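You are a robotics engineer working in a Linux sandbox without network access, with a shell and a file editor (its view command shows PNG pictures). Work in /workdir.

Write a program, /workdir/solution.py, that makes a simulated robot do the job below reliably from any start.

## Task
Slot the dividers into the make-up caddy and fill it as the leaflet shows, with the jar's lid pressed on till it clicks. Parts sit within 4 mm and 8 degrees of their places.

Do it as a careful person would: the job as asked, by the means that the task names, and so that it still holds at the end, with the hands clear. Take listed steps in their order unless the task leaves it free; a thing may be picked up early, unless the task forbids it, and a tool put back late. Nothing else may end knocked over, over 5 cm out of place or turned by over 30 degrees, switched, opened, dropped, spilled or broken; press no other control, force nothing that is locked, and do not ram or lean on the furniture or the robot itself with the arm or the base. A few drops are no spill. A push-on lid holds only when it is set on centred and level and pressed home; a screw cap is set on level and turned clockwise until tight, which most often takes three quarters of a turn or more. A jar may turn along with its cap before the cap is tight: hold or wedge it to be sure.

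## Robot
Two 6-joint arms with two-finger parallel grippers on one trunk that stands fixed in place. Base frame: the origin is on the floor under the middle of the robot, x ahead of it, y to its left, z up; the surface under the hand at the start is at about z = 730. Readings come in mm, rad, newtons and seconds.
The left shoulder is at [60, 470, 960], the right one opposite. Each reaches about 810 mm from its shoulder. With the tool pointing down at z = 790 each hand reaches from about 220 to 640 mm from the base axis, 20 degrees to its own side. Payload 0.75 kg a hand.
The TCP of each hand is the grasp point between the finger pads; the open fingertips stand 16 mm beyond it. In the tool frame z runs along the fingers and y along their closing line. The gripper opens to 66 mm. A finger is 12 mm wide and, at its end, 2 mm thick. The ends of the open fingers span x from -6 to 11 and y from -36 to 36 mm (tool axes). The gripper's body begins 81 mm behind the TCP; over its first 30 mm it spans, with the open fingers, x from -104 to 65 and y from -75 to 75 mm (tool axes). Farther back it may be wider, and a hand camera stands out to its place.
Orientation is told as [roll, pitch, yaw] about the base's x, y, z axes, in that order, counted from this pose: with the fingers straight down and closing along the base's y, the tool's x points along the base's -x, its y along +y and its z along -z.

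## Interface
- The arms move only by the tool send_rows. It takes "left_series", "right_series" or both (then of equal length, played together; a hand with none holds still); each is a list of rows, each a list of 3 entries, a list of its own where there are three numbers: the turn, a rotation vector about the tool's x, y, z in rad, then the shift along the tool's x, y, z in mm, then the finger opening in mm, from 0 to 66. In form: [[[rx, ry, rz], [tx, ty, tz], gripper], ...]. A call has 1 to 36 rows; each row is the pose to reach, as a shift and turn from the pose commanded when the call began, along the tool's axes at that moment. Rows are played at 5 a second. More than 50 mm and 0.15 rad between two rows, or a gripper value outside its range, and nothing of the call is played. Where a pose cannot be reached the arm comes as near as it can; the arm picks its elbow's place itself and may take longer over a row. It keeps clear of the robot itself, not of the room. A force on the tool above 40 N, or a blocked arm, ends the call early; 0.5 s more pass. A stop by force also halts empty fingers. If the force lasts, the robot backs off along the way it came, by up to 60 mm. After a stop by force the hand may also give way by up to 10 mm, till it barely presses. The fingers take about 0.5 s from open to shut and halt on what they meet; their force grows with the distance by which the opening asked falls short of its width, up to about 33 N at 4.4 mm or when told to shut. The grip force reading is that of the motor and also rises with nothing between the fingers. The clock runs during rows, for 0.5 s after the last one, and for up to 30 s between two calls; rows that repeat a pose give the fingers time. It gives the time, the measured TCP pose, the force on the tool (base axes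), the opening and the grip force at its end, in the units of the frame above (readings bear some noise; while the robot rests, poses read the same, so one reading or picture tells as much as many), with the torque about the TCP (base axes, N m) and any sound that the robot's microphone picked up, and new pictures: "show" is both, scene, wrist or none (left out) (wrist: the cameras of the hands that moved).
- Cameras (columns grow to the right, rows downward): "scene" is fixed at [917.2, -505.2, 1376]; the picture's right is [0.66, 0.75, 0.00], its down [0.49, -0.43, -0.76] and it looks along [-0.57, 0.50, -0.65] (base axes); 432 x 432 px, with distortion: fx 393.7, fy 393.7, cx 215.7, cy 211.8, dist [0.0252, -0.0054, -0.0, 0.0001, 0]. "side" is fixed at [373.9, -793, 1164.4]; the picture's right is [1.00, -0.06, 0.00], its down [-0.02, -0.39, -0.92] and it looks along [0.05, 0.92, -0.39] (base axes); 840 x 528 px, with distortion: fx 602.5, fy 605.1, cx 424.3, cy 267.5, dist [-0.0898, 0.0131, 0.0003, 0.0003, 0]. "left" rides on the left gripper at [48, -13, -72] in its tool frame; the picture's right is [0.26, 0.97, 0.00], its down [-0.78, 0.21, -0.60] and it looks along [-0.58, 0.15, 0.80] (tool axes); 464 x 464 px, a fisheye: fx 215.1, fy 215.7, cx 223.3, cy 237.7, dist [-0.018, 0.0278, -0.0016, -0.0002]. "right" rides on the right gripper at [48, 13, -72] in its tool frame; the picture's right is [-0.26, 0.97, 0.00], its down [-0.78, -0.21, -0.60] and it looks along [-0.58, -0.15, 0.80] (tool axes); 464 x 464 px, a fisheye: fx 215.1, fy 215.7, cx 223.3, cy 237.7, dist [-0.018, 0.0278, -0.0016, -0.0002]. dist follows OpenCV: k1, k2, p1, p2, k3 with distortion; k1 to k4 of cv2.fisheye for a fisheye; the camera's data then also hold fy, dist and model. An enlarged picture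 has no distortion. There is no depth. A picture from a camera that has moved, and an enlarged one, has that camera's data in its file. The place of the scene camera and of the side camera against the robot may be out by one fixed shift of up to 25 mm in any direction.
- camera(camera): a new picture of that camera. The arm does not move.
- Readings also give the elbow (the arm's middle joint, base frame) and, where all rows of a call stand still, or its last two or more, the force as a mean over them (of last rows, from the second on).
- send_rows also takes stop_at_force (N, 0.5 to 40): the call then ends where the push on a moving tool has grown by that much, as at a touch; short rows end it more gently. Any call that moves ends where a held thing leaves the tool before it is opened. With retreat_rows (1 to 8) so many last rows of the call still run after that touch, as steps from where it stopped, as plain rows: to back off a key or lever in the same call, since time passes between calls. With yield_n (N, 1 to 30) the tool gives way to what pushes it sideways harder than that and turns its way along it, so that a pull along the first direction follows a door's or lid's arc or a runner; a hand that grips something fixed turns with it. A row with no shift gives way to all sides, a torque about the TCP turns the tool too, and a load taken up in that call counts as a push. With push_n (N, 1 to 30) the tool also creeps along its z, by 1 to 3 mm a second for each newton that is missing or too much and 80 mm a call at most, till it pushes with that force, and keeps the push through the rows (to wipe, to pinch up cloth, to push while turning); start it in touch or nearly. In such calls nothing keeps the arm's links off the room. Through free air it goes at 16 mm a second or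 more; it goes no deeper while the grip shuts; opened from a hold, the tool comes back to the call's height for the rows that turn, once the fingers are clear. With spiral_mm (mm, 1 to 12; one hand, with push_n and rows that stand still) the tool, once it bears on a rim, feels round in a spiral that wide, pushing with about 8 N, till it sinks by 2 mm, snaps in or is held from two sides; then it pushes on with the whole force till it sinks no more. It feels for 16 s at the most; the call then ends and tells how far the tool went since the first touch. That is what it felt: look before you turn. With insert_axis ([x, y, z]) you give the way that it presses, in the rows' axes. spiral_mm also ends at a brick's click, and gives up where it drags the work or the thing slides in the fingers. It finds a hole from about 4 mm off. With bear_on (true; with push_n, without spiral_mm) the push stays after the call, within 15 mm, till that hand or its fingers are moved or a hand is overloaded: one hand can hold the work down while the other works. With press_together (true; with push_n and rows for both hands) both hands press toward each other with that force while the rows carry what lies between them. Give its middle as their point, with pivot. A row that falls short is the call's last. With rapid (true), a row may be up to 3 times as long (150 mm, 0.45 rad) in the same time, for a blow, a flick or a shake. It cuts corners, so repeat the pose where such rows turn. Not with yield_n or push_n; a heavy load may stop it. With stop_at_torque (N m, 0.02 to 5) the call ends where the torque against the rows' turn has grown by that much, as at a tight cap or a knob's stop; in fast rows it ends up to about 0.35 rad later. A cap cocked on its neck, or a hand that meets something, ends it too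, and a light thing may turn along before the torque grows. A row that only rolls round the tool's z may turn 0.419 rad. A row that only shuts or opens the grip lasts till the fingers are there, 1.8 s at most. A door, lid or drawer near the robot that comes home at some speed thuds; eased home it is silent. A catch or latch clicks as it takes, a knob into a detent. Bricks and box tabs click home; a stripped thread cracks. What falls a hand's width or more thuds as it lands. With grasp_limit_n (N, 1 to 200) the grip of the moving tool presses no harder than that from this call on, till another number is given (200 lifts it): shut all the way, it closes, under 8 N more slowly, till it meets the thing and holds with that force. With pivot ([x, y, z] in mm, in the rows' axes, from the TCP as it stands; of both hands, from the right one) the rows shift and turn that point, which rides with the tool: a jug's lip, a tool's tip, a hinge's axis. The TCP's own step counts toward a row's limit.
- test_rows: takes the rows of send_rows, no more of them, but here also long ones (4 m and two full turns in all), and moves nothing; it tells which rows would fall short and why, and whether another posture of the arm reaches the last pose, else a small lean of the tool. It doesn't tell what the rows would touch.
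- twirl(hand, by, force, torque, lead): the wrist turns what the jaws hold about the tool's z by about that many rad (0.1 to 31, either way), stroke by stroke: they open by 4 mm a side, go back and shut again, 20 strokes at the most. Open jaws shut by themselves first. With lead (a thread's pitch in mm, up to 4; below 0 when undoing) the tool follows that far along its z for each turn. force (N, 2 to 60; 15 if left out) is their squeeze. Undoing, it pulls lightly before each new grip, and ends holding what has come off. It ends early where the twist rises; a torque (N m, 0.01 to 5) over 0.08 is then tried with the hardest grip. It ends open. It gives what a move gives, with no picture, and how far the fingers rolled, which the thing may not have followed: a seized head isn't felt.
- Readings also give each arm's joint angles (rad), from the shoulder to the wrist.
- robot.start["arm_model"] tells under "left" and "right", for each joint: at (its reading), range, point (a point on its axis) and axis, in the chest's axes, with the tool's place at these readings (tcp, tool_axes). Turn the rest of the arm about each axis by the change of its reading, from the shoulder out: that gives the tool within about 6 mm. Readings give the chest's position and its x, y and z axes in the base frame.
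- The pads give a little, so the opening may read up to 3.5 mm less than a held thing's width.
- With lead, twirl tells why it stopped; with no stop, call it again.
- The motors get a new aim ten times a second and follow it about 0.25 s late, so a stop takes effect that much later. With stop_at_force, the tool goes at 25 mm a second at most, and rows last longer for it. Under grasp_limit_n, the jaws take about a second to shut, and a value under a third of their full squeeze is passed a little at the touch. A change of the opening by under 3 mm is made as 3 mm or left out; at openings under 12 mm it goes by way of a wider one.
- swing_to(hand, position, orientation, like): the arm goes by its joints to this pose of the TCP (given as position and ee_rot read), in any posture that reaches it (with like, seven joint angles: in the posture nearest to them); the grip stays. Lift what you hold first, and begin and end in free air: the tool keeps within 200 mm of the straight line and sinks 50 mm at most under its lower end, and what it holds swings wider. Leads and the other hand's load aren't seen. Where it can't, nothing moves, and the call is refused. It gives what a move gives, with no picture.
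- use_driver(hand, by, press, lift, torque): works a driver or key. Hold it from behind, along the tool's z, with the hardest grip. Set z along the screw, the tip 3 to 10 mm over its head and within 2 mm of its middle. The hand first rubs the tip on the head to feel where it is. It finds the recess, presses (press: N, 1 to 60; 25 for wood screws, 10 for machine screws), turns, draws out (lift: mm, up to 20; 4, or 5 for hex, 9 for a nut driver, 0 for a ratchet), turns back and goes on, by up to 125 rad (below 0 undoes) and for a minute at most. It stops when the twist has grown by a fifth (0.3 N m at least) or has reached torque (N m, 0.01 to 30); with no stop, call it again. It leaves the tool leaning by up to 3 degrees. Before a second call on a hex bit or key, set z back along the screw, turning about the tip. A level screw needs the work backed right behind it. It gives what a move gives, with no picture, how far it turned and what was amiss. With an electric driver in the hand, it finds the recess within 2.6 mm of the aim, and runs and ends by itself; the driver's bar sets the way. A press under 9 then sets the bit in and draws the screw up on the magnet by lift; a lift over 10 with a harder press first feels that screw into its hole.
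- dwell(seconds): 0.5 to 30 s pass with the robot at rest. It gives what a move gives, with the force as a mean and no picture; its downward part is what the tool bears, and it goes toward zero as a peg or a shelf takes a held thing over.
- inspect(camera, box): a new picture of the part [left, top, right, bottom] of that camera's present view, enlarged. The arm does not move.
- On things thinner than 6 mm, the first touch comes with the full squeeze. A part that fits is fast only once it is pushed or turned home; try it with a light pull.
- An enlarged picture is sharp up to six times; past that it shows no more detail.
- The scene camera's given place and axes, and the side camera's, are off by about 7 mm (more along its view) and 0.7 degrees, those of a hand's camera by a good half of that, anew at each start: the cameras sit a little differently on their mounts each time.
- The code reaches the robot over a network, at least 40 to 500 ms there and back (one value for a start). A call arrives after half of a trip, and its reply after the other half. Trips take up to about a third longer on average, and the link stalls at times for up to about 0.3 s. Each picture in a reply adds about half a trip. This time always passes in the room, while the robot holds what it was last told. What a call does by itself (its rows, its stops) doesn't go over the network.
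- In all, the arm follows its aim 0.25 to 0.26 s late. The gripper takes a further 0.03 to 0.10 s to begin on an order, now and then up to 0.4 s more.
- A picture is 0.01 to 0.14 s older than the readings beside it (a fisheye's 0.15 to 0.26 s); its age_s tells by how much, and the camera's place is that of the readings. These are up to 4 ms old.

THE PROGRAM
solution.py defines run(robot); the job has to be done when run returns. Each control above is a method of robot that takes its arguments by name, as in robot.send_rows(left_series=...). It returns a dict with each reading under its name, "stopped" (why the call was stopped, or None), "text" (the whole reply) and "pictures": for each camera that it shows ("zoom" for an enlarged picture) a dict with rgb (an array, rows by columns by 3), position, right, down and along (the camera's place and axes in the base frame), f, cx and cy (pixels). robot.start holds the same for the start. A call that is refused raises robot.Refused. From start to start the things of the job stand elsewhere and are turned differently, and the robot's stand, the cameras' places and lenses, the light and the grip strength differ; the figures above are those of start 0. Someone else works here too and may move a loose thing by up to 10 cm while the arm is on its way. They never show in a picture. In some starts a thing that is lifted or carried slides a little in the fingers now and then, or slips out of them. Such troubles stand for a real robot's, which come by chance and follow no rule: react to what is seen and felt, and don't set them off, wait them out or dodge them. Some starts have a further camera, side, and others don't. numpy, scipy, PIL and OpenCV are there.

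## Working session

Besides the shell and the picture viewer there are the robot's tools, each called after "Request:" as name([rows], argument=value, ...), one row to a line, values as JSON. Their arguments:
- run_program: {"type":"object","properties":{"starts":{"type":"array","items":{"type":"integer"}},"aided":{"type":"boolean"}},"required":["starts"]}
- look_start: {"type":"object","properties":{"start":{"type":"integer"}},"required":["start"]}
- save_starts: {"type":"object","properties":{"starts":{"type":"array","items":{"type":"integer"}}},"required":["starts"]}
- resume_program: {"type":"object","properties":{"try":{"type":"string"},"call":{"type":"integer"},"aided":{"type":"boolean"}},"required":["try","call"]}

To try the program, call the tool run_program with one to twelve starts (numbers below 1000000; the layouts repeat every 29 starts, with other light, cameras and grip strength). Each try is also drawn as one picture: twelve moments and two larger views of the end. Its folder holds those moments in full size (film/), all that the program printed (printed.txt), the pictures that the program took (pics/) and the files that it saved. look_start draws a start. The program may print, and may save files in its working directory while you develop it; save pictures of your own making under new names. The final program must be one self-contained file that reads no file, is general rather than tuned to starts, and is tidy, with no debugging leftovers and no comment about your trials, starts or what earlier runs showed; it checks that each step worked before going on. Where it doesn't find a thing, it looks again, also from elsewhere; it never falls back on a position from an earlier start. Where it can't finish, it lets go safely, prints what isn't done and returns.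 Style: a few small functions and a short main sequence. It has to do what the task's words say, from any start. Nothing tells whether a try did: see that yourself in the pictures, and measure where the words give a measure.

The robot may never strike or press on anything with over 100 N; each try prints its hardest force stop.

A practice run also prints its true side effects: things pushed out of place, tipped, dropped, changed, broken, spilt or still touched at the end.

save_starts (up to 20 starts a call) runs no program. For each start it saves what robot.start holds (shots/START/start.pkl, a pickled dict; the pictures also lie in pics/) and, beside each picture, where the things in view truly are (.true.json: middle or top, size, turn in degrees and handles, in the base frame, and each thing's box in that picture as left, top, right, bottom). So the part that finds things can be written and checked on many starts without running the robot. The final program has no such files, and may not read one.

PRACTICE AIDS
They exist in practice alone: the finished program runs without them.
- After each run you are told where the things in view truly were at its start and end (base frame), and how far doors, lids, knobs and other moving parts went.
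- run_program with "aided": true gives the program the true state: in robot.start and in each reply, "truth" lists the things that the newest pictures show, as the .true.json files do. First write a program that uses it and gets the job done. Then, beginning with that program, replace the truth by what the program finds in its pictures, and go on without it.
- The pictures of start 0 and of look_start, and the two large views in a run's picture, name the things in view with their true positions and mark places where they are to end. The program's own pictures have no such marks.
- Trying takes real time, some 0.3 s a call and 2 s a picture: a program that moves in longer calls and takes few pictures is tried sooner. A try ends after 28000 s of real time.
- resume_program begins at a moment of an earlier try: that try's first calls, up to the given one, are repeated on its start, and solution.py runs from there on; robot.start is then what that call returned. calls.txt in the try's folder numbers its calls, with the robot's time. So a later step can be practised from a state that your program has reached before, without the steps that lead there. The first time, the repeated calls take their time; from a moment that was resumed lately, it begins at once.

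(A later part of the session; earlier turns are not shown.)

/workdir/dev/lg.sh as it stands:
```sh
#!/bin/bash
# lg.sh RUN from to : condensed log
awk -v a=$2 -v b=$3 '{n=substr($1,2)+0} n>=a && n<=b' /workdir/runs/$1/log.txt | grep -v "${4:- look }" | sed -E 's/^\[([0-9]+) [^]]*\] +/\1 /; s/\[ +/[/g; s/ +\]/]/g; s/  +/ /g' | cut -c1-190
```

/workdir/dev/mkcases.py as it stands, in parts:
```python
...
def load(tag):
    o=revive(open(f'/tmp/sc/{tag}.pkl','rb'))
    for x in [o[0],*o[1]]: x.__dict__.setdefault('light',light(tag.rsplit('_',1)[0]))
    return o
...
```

```bash
cd /workdir; cat src/h_skills.py src/i_main.py
```

```text
# ---------------------------------------------------------------- skills

def proud(part, goal):
    """How far each corner of a part stands above where it would be at a pose."""
    return (part.corners() - part.moved(goal).corners())[:, 2]


def past_fingers(tool, out):
    """The direction nearest to a way out in which open fingers slide past what is between them."""
    return unit(out - tool[:3, 1] * (out @ tool[:3, 1]))


def let_go(bench, arm, out):
    arm.load, arm.exit = None, past_fingers(arm.tool(), out)
    arm.set_jaws(arm.grip.opening)
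    bench.retreat(arm)


def sight(bench, arm, part, least):
    """Looks at the part that is to be taken, and returns how far it is from where it was expected."""
    expected = part.pose
    if bench.carrier():
        bench.examine(arm, part)
    else:
        view, matches = bench.look(arm)
        if matches[part].count > 20 and not part.passes(matches[part].share, least):
            bench.close_ups = [view]
            raise Trouble(f"the {part.name} is not where it was")
    return misfit(part, expected)


def reach(bench, route):
    """Brings open fingers round a part. Returns the arm, and the point of the part that it is to pinch."""
    part, giver = route.part, bench.carrier()
    for _ in range(3):
        cost, arm, grip, grasp, out = route.grasp(giver)
        if cost == np.inf:
            raise Trouble(f"no hand can get at the {part.name}")
        if not giver:
            bench.park(bench.other(arm))
        arm.grip, arm.opening, arm.exit = grip, grip.opening, past_fingers(part.pose @ grasp, out)
        bench.travel(arm, arm.solve(bench.standoff(arm, part.pose @ grasp, arm.exit)))
        if sight(bench, arm, part, 0.4) < 6:
            break
    arm.approach(shift(*-10 * arm.exit) @ bench.standoff(arm, part.pose @ grasp, arm.exit), arm.exit, 1.5)
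    arm.line(part.pose @ grasp, BRISK)
    sight(bench, arm, part, 0.25)
    if norm(offset(arm.tool(), part.pose @ grasp)[:3]) > 2:
        arm.settle(0.7)
        arm.approach(part.pose @ grasp, arm.exit, 1.5)
    return arm, apply(grasp, PADS)


def squared(hold, pinch):
    """A part's pose in the hand, once the fingers have centred a point of it and turned it flat against their pads."""
    point, axis = apply(hold, pinch), hold[:3, 2]
    return shift(*point * (1, 0, 1)) @ turn(*np.cross(axis, unit(axis * (1, 0, 1)))) @ shift(*-point) @ hold


def take(bench, route):
    """Takes hold of a part where it rests, or out of the other hand."""
    part, giver, (arm, pinch) = route.part, bench.carrier(), reach(bench, route)
    hold = inverse(arm.tool()) @ part.pose
    arm.set_jaws(0)
    if not arm.grips():
        raise Trouble(f"the fingers shut to {arm.width} mm on the {part.name}")
    arm.load, arm.exit, arm.hold = part, UP, squared(hold, pinch)
    bench.seated.pop(part, None)
    if giver:
        let_go(bench, giver, giver.outward)
        bench.park(giver)
    else:
        bench.haunts[part] = part.pose, route.step.goal()


def lower(arm, target, force, clicks=False):
    """Lowers the load to a pose, and pushes harder, up to a force, till it is there or has clicked."""
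    tool = target @ inverse(arm.hold)
    arm.line(tool, SLOW)
    for push in range(3, force + 1, 3):
        if arm.force[2] > 33 or (arm.load.clicked if clicks else arm.tool()[2, 3] < tool[2, 3] + 2):
            break
        arm.push(push)


def enter(bench, arm, step):
    """Lines the load up over its seat and feeds it in. Returns whether it got past the rim."""
    rim, *stops = step.stops
    arm.approach(step.goal(rim + 3) @ inverse(arm.hold), UP, 2)
    bench.examine(arm, step.part)
    if misfit(step.part, step.goal(rim + 3)) > step.play:
        arm.approach(step.goal(rim + 3) @ inverse(arm.hold), UP, step.play)
    for height in stops:
        lower(arm, step.goal(height), 3)
        bench.examine(arm, step.part)
        if proud(step.part, step.goal(height)).max() > 3.2 + step.play or misfit(step.part, step.goal(height)) > 12:
            return False
        arm.settle(0.5)
    return True


def press_home(bench, arm, step):
    """Takes the load down to the bottom of its seat. Returns whether it is seen, or for the lid heard, to be home."""
    clicks = step.part.name == "jar lid"
    for tolerance in (1.5, 3):
        lower(arm, step.goal(-1), step.force, clicks)
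        arm.push(0)
        if clicks:
            return step.part.clicked
        bench.examine(arm, step.part)
        if proud(step.part, step.goal()).mean() < tolerance:
            return True
    return False


def centre(bench, arm, step):
    """Slides the seated load, and with it what it sits in, to its very place."""
    for _ in range(4):
        if "divider" in arm.load.name or misfit(arm.load, bench.place(step)) < max(1.6, step.play):
            return
        arm.settle(0.7)
        arm.line(shift(*(bench.place(step) - arm.load.pose)[:3, 3]) @ arm.tool(), SLOW)
        bench.examine(arm, arm.load)
        if step.base in bench.seated:
            step.base.pose = shift(*(arm.load.pose - step.goal())[:2, 3]) @ step.base.pose


def put(bench, arm, step):
    """Feeds the load into its seat, and tries afresh where it catches."""
    for _ in range(6):
        if enter(bench, arm, step) and press_home(bench, arm, step):
            return
        arm.line(step.goal(step.stops[0] + 10) @ inverse(arm.hold), BRISK)
        arm.settle()
    raise Trouble(f"the {step.part.name} does not go into its place")


def leave(bench, arm, step):
    """Lets go of a seated part and checks that it has stayed."""
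    let_go(bench, arm, UP)
    bench.seated[step.part] = step
    bench.examine(arm, step.part)
    if misfit(step.part, step.goal()) > 6:
        del bench.seated[step.part]
        raise Trouble(f"the {step.part.name} has not stayed in its place")
    middle = shift(*step.part.middle)
    step.part.pose = upright(step.part.pose @ middle) @ inverse(middle)
    step.part.pose[2, 3] = step.goal()[2, 3]


def carry(bench, route):
    """Brings the load into its seat, by way of the mat or the other hand where need be."""
    part = route.part
    bench.retreat(bench.carrier())
    for leg in range(8):
        arm = bench.carrier()
        cost, kind, at = route.next_stop(arm, bench.other(arm), 3 * leg)
        if cost == np.inf:
            break
        bench.park(bench.other(arm))
        if kind == "air":
            bench.travel(arm, arm.solve(at @ inverse(arm.hold)))
            bench.look(arm)
            part.pose = arm.tool() @ arm.hold
            take(bench, route)
            continue
        step = route.step if kind == "goal" else Step(part, bench.board, at)
        arm.hold = arm.hold @ inverse(at) @ step.goal()
        at_rim = step.goal(step.stops[0]) @ inverse(arm.hold)
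        bench.travel(arm, arm.solve(bench.standoff(arm, at_rim, UP)))
        base = bench.watch(arm, at_rim)[step.base]
        if base.count > 50 and not part.passes(base.share, 0.3):
            raise Trouble(f"the {step.base.name} is not where it was")
        bench.examine(arm, part)
        if norm(offset(at_rim, step.goal(step.stops[0]) @ inverse(arm.hold))[:3]) > 5:
            continue
        put(bench, arm, step)
        if kind == "goal":
            return
        leave(bench, arm, step)
        take(bench, route)
        bench.retreat(bench.carrier())
    raise Trouble(f"no way was found for the {part.name}")


def move(bench, step):
    """Takes a part to its seat. One that is in its seat already is only pressed home and centred."""
    bench.task, part = step, step.part
    if part in bench.lost or step.base in bench.lost:
        raise Trouble(f"the {part.name} or its place is not to be seen")
    route = Route(bench.arms, step, bench.obstacles(part))
    if not bench.carrier():
        take(bench, route)
    part.pose = bench.carrier().tool() @ bench.carrier().hold
    sunk = misfit(part, step.goal()) < 15 and abs((part.pose - step.goal())[2, 3]) < 3
    if sunk:
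        bench.watch(bench.carrier(), bench.carrier().tool())
    if not (sunk and press_home(bench, bench.carrier(), step)):
        carry(bench, route)
    if part.clicked:
        bench.close_jar(bench.carrier())
        bench.examine(bench.carrier(), bench.task.part)
    centre(bench, bench.carrier(), bench.task)
    leave(bench, bench.carrier(), bench.task)


def complete(bench, step):
    """Does one step, and takes hold again where the part has come to rest off its place."""
    for tolerance in (2.5, 3, 3):
        move(bench, step)
        step = bench.task
        if misfit(step.part, bench.place(step)) < max(tolerance, 2 * step.play):
            return


def take_stock(bench):
    """Notes what the hands still hold, gets them clear, and looks over the table."""
    for arm in sorted((arm for arm in bench.arms if arm.grip), key=lambda arm: bool(arm.load)):
        arm.set_jaws(arm.opening)
        if arm.load and arm.load.clicked:
            bench.close_jar(arm)
        if arm.load and not arm.grips(66):
            bench.lost.append(arm.load)
            arm.load = None
        if arm.opening == 0 and not arm.load:
            arm.set_jaws(arm.grip.opening)
        bench.retreat(arm)
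    bench.survey()


# ---------------------------------------------------------------- the job

PASSES = 12


def plan(bench):
    things, steps = bench.obstacles(), bench.undone()
    in_sight = [step for step in steps if step.part in things and step.base in things]
    return clearing(bench.arms, things, bench.board, in_sight) + steps


def give_up(bench):
    """Puts back what a hand still holds, gets the hands clear, and tells what is not done."""
    with suppress(Trouble):
        take_stock(bench)
        if bench.carrier():
            part = bench.carrier().load
            move(bench, Step(part, bench.board, bench.haunts[part][0], (36, 28, 8)))
        for arm in bench.arms:
            bench.park(arm)
    print("Not done:", ", ".join(step.part.name for step in bench.undone()) or "the last check")


def run(robot):
    bench = Bench(robot)
    for _ in range(PASSES):
        try:
            take_stock(bench)
            if not bench.undone():
                print("The caddy is complete.")
                return
            if bench.carrier():
                complete(bench, bench.task)
            for step in plan(bench):
                complete(bench, step)
        except Trouble as trouble:
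            print("Setback:", trouble)
            bench.task.part.setbacks += 1
    give_up(bench)
```

```bash
sleep 560; cat /tmp/o3.txt; ps aux | grep track.py | head
```

```text
agent    12090  0.0  0.0   4324  2644 ?        S    11:32   0:00 grep track.py
```

```bash
sleep 100; cat /tmp/o3.txt; ps aux | grep track.py | head; cd /workdir/dev; cat z_dev.py | head -150; cat build.sh
```

```text
nb 2365 2358 tray 0.74 1.15 1.66 2.06 | share 0.892 div 0.733 | held 0.96 1.22 1.73 6.16 | left 0.80 1.22 1.43 1.50 | z 0.59 0.96 1.53 1.87
     174:294 brush s 6.4 174:310 brush s 6.1 174:313 brush s 5.7 174:307 brush s 5.7 174:316 brush s 5.2 174:304 brush s 4.6
n1 2359 2358 tray 0.74 1.16 1.66 2.85 | share 0.895 div 0.738 | held 1.00 1.25 1.88 6.86 | left 0.79 1.16 1.57 1.65 | z 2.92 0.98 1.61 48.51
     171:257 cotton  49.0 180:662 gold li 39.5 180:551 gold li 39.4 174:307 brush s 7.0 174:310 brush s 6.5 174:313 brush s 5.8
agent    12111  0.0  0.0   4324  2656 ?        S    11:34   0:00 grep track.py


# ================= development harness =================
import pickle, os, traceback
cv2.setNumThreads(1)
np.set_printoptions(precision=1, suppress=True, linewidth=220)
class Dev: quiet=False; costs=''; text=''; calls=0; log=None; rec=None; t=0; pics=0; truth=None; overlay=True; bench=None
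def say(*a): Dev.quiet or print(f'[{Dev.calls} {Dev.t:.0f}s c{time.process_time():.0f}]',*a,file=Dev.log,flush=True)
def short(t): return t.name.replace('cotton ','').replace('cold ','').replace('lipstick holder','holder').replace('brush stand','stand').replace('jar lid','lid').split()[0][:5]
def six(o): return f'{o[:3]}{o[3:]/DEG}'
class Recorder:
    def __init__(s,robot):
        s.robot=robot; s.start=robot.start; s.Refused=robot.Refused; s.keep('start',{},robot.start)
    def keep(s,name,kw,r):
        Dev.text=r['text']; Dev.t=r.get('time_s',Dev.t); Dev.truth=r.get('truth',Dev.truth)
        if Dev.rec:
            d=dict(r); d['pictures']={k:{**{a:b for a,b in p.items() if a!='rgb'},'png':cv2.imencode('.png',p['rgb'])[1]} for k,p in r.get('pictures',{}).items()}
            pickle.dump((name,kw,d),Dev.rec); Dev.rec.flush()
    def __getattr__(s,name):
        def call(**kw):
            r=getattr(s.robot,name)(**kw); Dev.calls+=1; s.keep(name,kw,r); return r
        return call
def wrap(owner,name,after=None,before=None):
    f=owner[name] if isinstance(owner,dict) else getattr(owner,name)
    def g(*a,**k):
        pre=before(*a,**k) if before else None
        r=f(*a,**k)
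        if after: after(r,pre,*a,**k)
        return r
    owner.__setitem__(name,g) if isinstance(owner,dict) else setattr(owner,name,g)
def overlay(view,things,others,tag):
    if not Dev.overlay: return
    k=2 if view.fisheye else 1; im=cv2.resize(view.rgb,None,fx=k,fy=k,interpolation=cv2.INTER_CUBIC)
    e=Edges(view,things,others,3); p,m,w=e.match(things,0.9)
    for u,ww in zip(e.pixels,w): cv2.circle(im,tuple((((u+.5)*k-.5)*16).round().astype(int).tolist()),20,(0,255,0) if ww>0.12 else (255,0,0),-1,cv2.LINE_AA,4)
    os.makedirs('ov',exist_ok=True); cv2.imwrite(f'ov/{Dev.calls}{tag}.jpg',im[...,::-1])
def _sent(r,pre,arm,commands):
    extra=[l for l in Dev.text.split('\n') if not l.startswith(('time_s','left_','right_','chest','left joints','right joints'))]
    say(f'   {arm.name[0]} {len(commands)}r at',arm.tool()[:3,3],'off',six(offset(arm.tool(arm.aim),arm.tool())),'F',np.array(arm.force),'w',arm.width,*extra)
wrap(Arm,'send',_sent)
def _reg(r,pre,b,arm,picture,joints,*blurs):
    v,m=r; m={t:x for t,x in m.items() if t is not arm}; cam,poses=pre; n=sum(x.count for x in m.values()); sh=sum(x.share*(x.count+1) for x in m.values())/(n+1)
    mv=lambda t:offset(poses[t],t.pose)[:3]
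    say(f'  look {arm.name[0]}{"" if v.fisheye else " zoom"} {sh:.2f}/{n}',six(offset(cam,v.pose)),' '.join(f'{short(t)} {m[t].share:.2f}/{m[t].count}'+(str(mv(t)) if norm(mv(t))>1.2 else '') for t in m if m[t].count>15 and (m[t].share<.6 or norm(mv(t))>1.2)))
    if joints is arm.joints: overlay(v,list(m),b.known(b.scenery),'')
wrap(Bench,'register',_reg,lambda b,arm,p,j,*bl:(arm.tool(j)@arm.mount,{t:t.pose for t in b.fixtures+b.parts}))
def _exam(r,pre,b,arm,part):
    (own,second),m=next(((a[0],r) for a,r in Dev.fits if a[1][0].pose is part.pose)); start=pre; ms=[f'{x.share:.2f}/{x.count}' for x in m.values()]
    say('  exam',*ms[1:],six(offset(start,part.pose)),'part at',part.pose[:3,3],'tilt',part.pose[:2,2]/DEG,'yaw %.1f'%(np.arctan2(part.pose[1,0],part.pose[0,0])/DEG))
    for v,tag in ((own,'a'),(second,'b')): overlay(v,list({part,*b.known(b.fixtures+b.parts)}),b.known(b.scenery)+[a.body() for a in b.arms],tag)
wrap(Bench,'examine',_exam,lambda b,arm,part:b.carrier().tool()@b.carrier().hold if b.carrier() else part.pose)
import collections; Dev.fits=collections.deque(maxlen=40); wrap(globals(),'fit',lambda r,pre,*a:Dev.fits.append((a,r)))
wrap(Bench,'survey',lambda r,pre,b,*a:say('SURVEY lost',[t.name for t in b.lost],' '.join(f'{short(t)}{t.pose[:3,3].round().astype(int)}'+(f't{tilt(t.pose)/DEG:.0f}' if tilt(t.pose)>.03 else '') for t in b.parts+b.scenery[1:2]+[b.tray])))
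wrap(Route,'grasp',lambda r,pre,R,*a:say(f' grasp {R.part.name} cost {r[0]:.1f}',r[1].name,r[2],'lean %.0f'%np.degrees(np.arctan2(-r[3][2,0],-r[3][2,2]))))
wrap(Route,'next_stop',lambda r,pre,R,*a:say(f' next {r[1]} cost {r[0]:.1f}',r[2][:3,3]))
class Saver(pickle.Pickler):
    def persistent_id(s,o): return 'ROBOT' if isinstance(o,Recorder) else o.__name__ if isinstance(o,type) and globals().get(o.__name__) is o else None
def _move(b,step):
    Dev.bench=b; say('MOVE',step.part.name,'to',step.base.name)
    with open(f'state{Dev.calls}.pkl','wb') as f: Saver(f).dump(b)
wrap(globals(),'move',lambda r,pre,b,step:say('DONE',b.task.part.name,'in',b.task.base.name,(inverse(b.task.goal())@b.task.part.pose)[:3,3],'tray',b.tray.pose[:2,3]),_move)
wrap(globals(),'check',lambda r,pre,v,t,at,k:say('  check',short(t),at[:3,3],f'{r.share:.2f}/{r.count}') if r.share<.65 else 0)
wrap(globals(),'enter',lambda r,pre,*a:say(' ENTER',r))
wrap(globals(),'press_home',lambda r,pre,*a:say(' HOME',r))
def _quiet(*a): Dev.quiet=True
def _planned(r,pre,*a): Dev.quiet=False; say('PLAN',*[short(s.part)+('^' if s.base.name=='board' else '') for s in r],Dev.costs); Dev.costs=''
wrap(globals(),'plan',_planned,_quiet)
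def _diff(r,pre,arms,things,steps): Dev.costs+=f" {short(steps[-1].part)}{'^' if steps[-1].base.name=='board' else ''}:{r:.1f}"
wrap(globals(),'difficulty',_diff)
def _trouble(s,why): say('TROUBLE',why); Exception.__init__(s,why)
Trouble.__init__=_trouble
def load_state(path,robot):
    class Loader(pickle.Unpickler):
        def persistent_load(s,n): return robot if n=='ROBOT' else globals()[n]
    b=Loader(open(path,'rb')).load()
    for t in b.scenery+b.fixtures+b.parts: at=t.pose; t.__dict__.clear() if False else None; t.__dict__.pop('skin',0); t.__dict__.pop('feelers',0); t.__init__(t.name,SHAPES[t.name],at)
    return b
real_run=run
def run(robot,record=True):
    Dev.log=Dev.log or open('log.txt','w'); Dev.rec=open('rec.pkl','wb') if record else None
    robot=Recorder(robot)
    if RESUME:
        def init(b,robot): b.__dict__.update(load_state(RESUME,robot).__dict__)
        Bench.__init__=init; Dev.calls=int(RESUME.split('state')[-1][:-4])
    try: real_run(robot)
    except Exception: say(traceback.format_exc()); print(traceback.format_exc()[-600:])
    print(f'calls {Dev.calls} t {Dev.t:.0f} cpu {time.process_time():.0f}')
#!/bin/bash
# build.sh            -> final file;  build.sh dev [state.pkl] [extra.py] -> with harness
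cd /workdir
if [ "$1" = dev ]; then
  ( echo "import os; os.environ['OPENBLAS_NUM_THREADS']='1'"; cat src/*.py; echo "RESUME='${2:+/workdir/runs/$2}'"; cat dev/z_dev.py $3 ) > solution.py
else cat src/*.py > solution.py; fi
python -m py_compile solution.py && rm -rf __pycache__
```

```bash
cd /workdir/dev; cat track.py; cat trackrep.py; cat trackall.sh; ./lg.sh 019_start171 235 275 | cut -c1-220
```

```text
"""python track.py TAG RUN... : replays each move with the current code; tray error and part-vs-tray error at every look -> /tmp/tk_TAG_RUN.pkl"""
from st import *
import re
class Rep:
    class Refused(Exception): pass
    def __init__(s,run): s.R=records(run); s.start=unpack(s.R[0][2]); s.i=0
    def send_rows(s,**kw):
        R=s.R; (k,rows),=kw.items(); j=s.i+1
        while R[j][0]=='send_rows':
            if k in R[j][1] and R[j][1][k][0][2]==rows[0][2]:
                [a.read(R[q][2]) for q in range(s.i+1,j) for a in s.b.arms if a.name+'_series' in R[q][1]]; s.i=j; break
            j+=1
        return next(R[j][2] for j in range(s.i,0,-1) if R[j][0]=='send_rows')
    def pic(s,name,camera):
        R=s.R
        while R[s.i+1][0]=='send_rows':
            s.i+=1; [a.read(R[s.i][2]) for a in s.b.arms if a.name+'_series' in R[s.i][1]]
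        s.i+=1; assert R[s.i][0]==name and R[s.i][1]['camera']==camera; return unpack(R[s.i][2])
    def camera(s,camera): return s.pic('camera',camera)
    def inspect(s,camera,box): return s.pic('inspect',camera)
def moves(run):
    for m in re.finditer(r'^\[(\d+) .*MOVE (.*) to (.*)',open(f'/workdir/runs/{run}/log.txt').read(),re.M):
        if m[3]!='board': yield int(m[1]),m[2]
def step_of(b,name): return [s for s in b.steps if s.part.name==name and (s.part not in b.seated or s.part.name not in ('short divider','gold lipstick'))][0]
if __name__=='__main__':
  reg,exa=Bench.register,Bench.examine
  Bench.travel=lambda b,arm,goal: arm.follow(np.array([goal]),400)
  def true(name,near):
    cs=[apply(Bi,np.array(t['centre'])) for t in T.R[T.i][2].get('truth',[]) if t['name']==name]
    if cs: last[name]=min(cs,key=lambda c:norm(c-near))
    return last[name] if cs or name=='caddy tray' else None
  def register(b,arm,*a):
    v,m=reg(b,arm,*a); ds=[m[t] for t in m if 'divider' in t.name and t in b.seated]
    out.append(('reg',T.i,v.fisheye,(b.tray.centre()-true('caddy tray',0))[:2],m[b.tray].share,m[b.tray].count,sum(d.share*d.count for d in ds),sum(d.count for d in ds))); return v,m
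  def examine(b,arm,part):
    exa(b,arm,part); c=true(part.name,part.centre())
    if c is not None and norm(c[:2]-(0,45))<130: out.append(('exa',T.i,part.name,part.centre()-c-(b.tray.centre()-true('caddy tray',0))*(1,1,0),bool(b.carrier())))
  Bench.register,Bench.examine=register,examine
  for run in sys.argv[2:]:
    T=Rep(run); out=[]; last={'caddy tray':np.array([0,45,16.])}; Bi=inverse(true_board(T.start['truth'])); true('caddy tray',0); bad=0
    for n,name in list(moves(run))[:int(os.environ.get('N',16))]:
        T.i=n; T.b=b=state(run,n,T)
        try: move(b,step_of(b,name))
        except (AssertionError,Trouble,IndexError): bad+=1
    pickle.dump(out,open(f'/tmp/tk_{sys.argv[1]}_{run}.pkl','wb'))
import sys,glob,pickle,numpy as np
from numpy.linalg import norm
D={t:{(f.split(f'tk_{t}_')[1][:-4],o[0],o[1]):o for f in glob.glob(f'/tmp/tk_{t}_0*.pkl') for o in pickle.load(open(f,'rb'))} for t in sys.argv[1:]}
keys=sorted(set.intersection(*[set(d) for d in D.values()]))
keys=[k for k in keys if k[1]=='reg' or min(norm(d[k][3]) for d in D.values())<12]
q=lambda a:' '.join('%.2f'%v for v in (np.sqrt(np.mean(np.square(a))),*np.percentile(a,(90,98,100))))
for t,d in D.items():
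    r=[d[k] for k in keys if k[1]=='reg']; e=[d[k] for k in keys if k[1]=='exa']
    print(t,len(d),len(keys),'tray',q([norm(o[3]) for o in r]),'| share %.3f div %.3f'%(sum(o[4]*o[5] for o in r)/sum(o[5] for o in r),sum(o[6] for o in r)/sum(o[7] for o in r)),'| held',q([norm(o[3][:2]) for o in e if o[4]]),'| left',q([norm(o[3][:2]) for o in e if not o[4]]),'| z',q([abs(o[3][2]) for o in e]))
    w=sorted([k for k in keys if k[1]=='exa'],key=lambda k:-norm(d[k][3]))[:6]; print('    ',*[f'{k[0][9:]}:{k[2]} {d[k][2][:7]} {norm(d[k][3]):.1f}' for k in w])
#!/bin/bash
# trackall.sh TAG [SRC] : frozen copy of src; SET=lit for side-lit runs
rm -rf /tmp/src_tk_$1 /tmp/tk_$1_0*; cp -r ${2:-/workdir/src} /tmp/src_tk_$1; cd /workdir/dev; export SRC=/tmp/src_tk_$1 N=${N:-18}
if [ "$SET" = lit ]; then python track.py $1 020_start177 018_start120 & (N=1 python track.py $1 020_start192; python track.py $1 018_start144 015_start102); wait
else python track.py $1 020_start174 020_start191 019_start164 & python track.py $1 020_start180 020_start181 019_start171; wait; fi
235 l 26r at [53.3 -87.7 203.1] off [-0. 0.3 -0.2][0.4 0.4 -0.1] F [-0.6 -0.5 -0.3] w 66.0
238 exam 0.69/274 0.88/352 [-0.7 -1.4 -0.5][-1.4 -0.3 0.] part at [75.3 78.2 110.8] tilt [-0.3 1.4] yaw -0.0
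239 r 10r at [79.7 83.6 99.1] off [1.1 3. -0.6][0.2 -0.1 -0.5] F [3.3 0.4 3.4] w 52.8
240 r 9r at [79.5 80.1 97.8] off [1. -0.5 -1.8][-0. -0.2 -0.] F [-3.4 -3.5 0.9] w 52.8
242 exam 0.66/276 0.95/353 [0.1 0. -0.1][-0.1 -0.2 -0.1] part at [79.6 80.2 43.1] tilt [-0.4 0.2] yaw -0.4
243 r 9r at [78.7 80.1 100.] off [0.4 -0.5 0.4][-0.3 -0. -0.1] F [2.8 1.9 2.9] w 52.8
244 r 5r at [77.8 81.3 89.5] off [-0.5 0.8 0.9][0.1 0.1 -0.2] F [2.1 1.5 2.8] w 52.8
246 exam 0.69/274 0.92/300 [-0.2 0. -0.2][-0.2 0. 0.] part at [77.3 81.7 34.8] tilt [0.1 0.1] yaw -0.4
247 r 7r at [79.3 80.6 69.3] off [0.9 0.4 0.7][-0.1 0.1 0.3] F [1.8 0.9 2.4] w 52.8
249 exam 0.64/274 0.96/226 [-0.2 0.1 -0.4][-0. 0. -0.] part at [78.8 80.9 14.3] tilt [0.1 0.1] yaw 0.0
249 ENTER True
250 r 4r at [78.7 81.9 60.8] off [0.2 1.8 1.2][0.2 0.3 -0.] F [0.9 -0.7 3.4] w 52.8
251 r 3r at [78.7 81.9 60.8] off [0.2 1.8 1.2][0.2 0.3 -0.1] F [0.8 0.1 4.] w 52.8
253 exam 0.61/267 0.95/172 [-0.1 -0.1 0.][-0. -0.1 -0.] part at [78.1 82.3 6.2] tilt [0.2 -0.2] yaw -0.5
253 HOME True
254 r 3r at [78.6 81.9 60.9] off [0.2 1.8 1.2][0.2 0.3 -0.1] F [-0.6 -0.4 0.7] w 65.8
255 r 10r at [78.1 82.4 113.] off [-1.4 2.1 2.2][0.6 0.1 0.] F [1.4 0.7 -4.4] w 65.8
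257 exam 0.66/190 0.83/260 [0.2 0. -0.1][-0.7 -0. 0.] part at [78.3 82.3 6.2] tilt [0.2 0.5] yaw -0.4
257 DONE cotton pad jar in tray [0.2 1.9 -0.] tray [2.1 45.5]
257 MOVE brush stand to tray
257 grasp brush stand cost 3.0 left Grip(x=-3, z=47, width=56, opening=66) lean 24
258 r 28r at [460.3 9.4 292.5] off [1.4 -0.5 2.5][0.5 0.4 0.1] F [6.6 1.1 3.9] w 65.8
259 l 21r at [-248.8 137.3 92.6] off [-0.6 -2.6 -4.7][-0.4 -0.1 0.] F [3.4 -1.6 2.7] w 66.0
261 l 7r at [-246.5 139.5 85.3] off [0.8 -0.4 -2.1][-0.3 0.3 -0.1] F [1.3 -1. 3.8] w 66.0
262 l 5r at [-246.5 139.6 57.4] off [0.9 -0.3 0.1][0. 0. -0.2] F [3.7 -2.1 3.1] w 66.0
264 l 3r at [-247.3 140.6 57.1] off [-0.1 0.4 -0.2][0. -0.3 0.2] F [3.4 -2.4 7.2] w 55.0
265 l 6r at [-246.5 139.9 74.2] off [0.8 -0.8 -2.8][-0.4 -0. -0.1] F [-3.1 0.6 -7.4] w 55.0
265 next goal cost 1.7 [-73.4 81.5 6.]
266 TROUBLE stopped in row 9 (left hand): the held thing left the tool; the commanded pose is now the measured one
267 r 3r at [460.3 9.3 292.6] off [1.4 -0.6 2.6][0.5 0.4 0.1] F [-1.8 0. -1.1] w 65.8
268 r 5r at [457.5 10.9 314.6] off [-3.1 2.3 2.][0.2 0.4 0.2] F [-0.9 0.7 -4.8] w 65.8
269 l 3r at [-245.5 145.4 233.4] off [0. 0. 0.][0. 0. 0.] F [4.7 -2. 2.4] w 0.0
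270 l 3r at [-245.5 145.4 233.4] off [0. 0. 0.][0. 0. 0.] F [4.7 -2.1 3.3] w 66.0
271 l 5r at [-244.8 147.3 257.2] off [0.7 2. 3.7][0.7 -0.1 0.] F [-3.8 0.7 -6.] w 66.0
272 l 13r at [-289.8 -71.6 273.9] off [0.4 2.9 3.9][1.2 -0.1 -0.1] F [8.3 -4.6 2.8] w 66.0
274 l 11r at [-355.9 106.2 234.8] off [-0.9 -3.6 -3.8][-0.7 -0.2 0.1] F [-19.1 5.4 -5.8] w 66.0
```

```bash
cd /workdir/dev; python - <<'E'
import pickle
for run,i in (('019_start171',257),('020_start180',662),('020_start180',551)):
    for tag in ('nb','n1'):
        print(run,tag,[o for o in pickle.load(open(f'/tmp/tk_{tag}_{run}.pkl','rb')) if o[0]=='exa' and o[1]==i])
E
cat two.sh; (time ./two.sh sb.py '_0$') > /tmp/o4.txt 2>&1; cat /tmp/o4.txt | cut -c1-200 | tail -70
```

```text
019_start171 nb [('exa', 257, 'cotton pad jar', array([1.24092276, 0.00785653, 0.19446856]), False)]
019_start171 n1 [('exa', 257, 'cotton pad jar', array([ 5.65973261,  3.87517466, 48.51367634]), True)]
020_start180 nb [('exa', 662, 'gold lipstick', array([-0.23776638, -0.00978444,  0.31744367]), False)]
020_start180 n1 [('exa', 662, 'gold lipstick', array([ 0.37159953, -0.35647649, 39.49958222]), True)]
020_start180 nb [('exa', 551, 'gold lipstick', array([0.0156589 , 0.42459017, 0.26742486]), False)]
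020_start180 n1 [('exa', 551, 'gold lipstick', array([-0.32695553, -0.6762707 , 39.37032463]), True)]
#!/bin/bash
HALF=0 python "$@" > /tmp/two0.txt 2>&1 & HALF=1 python "$@" > /tmp/two1.txt 2>&1; wait; sort /tmp/two0.txt /tmp/two1.txt | sed 's/_start/_/'
013_0_0  [0.92 15s] |
013_11_0  [0.87 18s] |
013_17_0  [0.95 16s] |
013_1_0  [0.89 20s] |
013_20_0  [0.89 18s] |
013_22_0  [0.94 16s] |
013_2_0  [0.94 18s] |
013_3_0  [0.88 15s] |
013_4_0  [0.76 25s] |
013_5_0  [0.92 16s] |
013_6_0  [0.89 14s] |
013_7_0  [0.93 13s] |
015_100_0  [0.81 21s] |
015_101_0  [0.91 16s] |
015_102_0  [0.92 19s] |
015_103_0  [0.93 17s] |
015_105_0  [0.85 35s] |
015_106_0  [0.79 26s] |
015_110_0  [0.93 17s] |
015_111_0  [0.92 18s] |
015_96_0  [0.90 16s] |
015_97_0  [0.89 22s] |
015_99_0  [0.95 19s] |
018_119_0  [0.89 18s] |
018_120_0  [0.83 31s] |
018_123_0  [0.90 16s] |
018_126_0  [0.91 14s] |
018_128_0  [0.86 20s] |
018_129_0  [0.76 24s] |
018_132_0  [0.92 18s] |
018_134_0  [0.94 15s] |
018_137_0  [0.91 22s] |
018_141_0  [0.89 19s] |
018_143_0  [0.86 18s] |
018_144_0  [0.89 17s] |
019_152_0  [0.91 15s] |

real	5m52.920s
user	9m53.928s
sys	1m1.019s
```

```bash
cd /workdir; for r in 016 017 018 019 020; do echo $r $(ls -d runs/${r}_start* 2>/dev/null | sed 's/.*start//' | grep -v png | while read s; do echo -n "$s($((s%29))) "; done); done; cd dev; (time python fake.py 4) 2>&1 | tail -8 | cut -c1-200
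```

```text
016
017
018 119(3) 120(4) 123(7) 126(10) 128(12) 129(13) 132(16) 134(18) 137(21) 141(25) 143(27) 144(28)
019 147(2) 150(5) 152(7) 154(9) 159(14) 160(15) 164(19) 165(20) 168(23) 169(24) 171(26) 172(27)
020 174(0) 175(1) 177(3) 178(4) 180(6) 181(7) 182(8) 185(11) 191(17) 192(18) 195(21) 196(22)
The caddy is complete.
calls 525 t 776 cpu 217

real	3m36.919s
user	3m27.402s
sys	0m9.247s
```

```bash
cd /workdir; rm -rf /tmp/src_r21; cp -r src /tmp/src_r21; dev/build.sh dev; df -h /workdir | tail -1
```

```text
/dev/vda        252G   26G   56G  32% /
```

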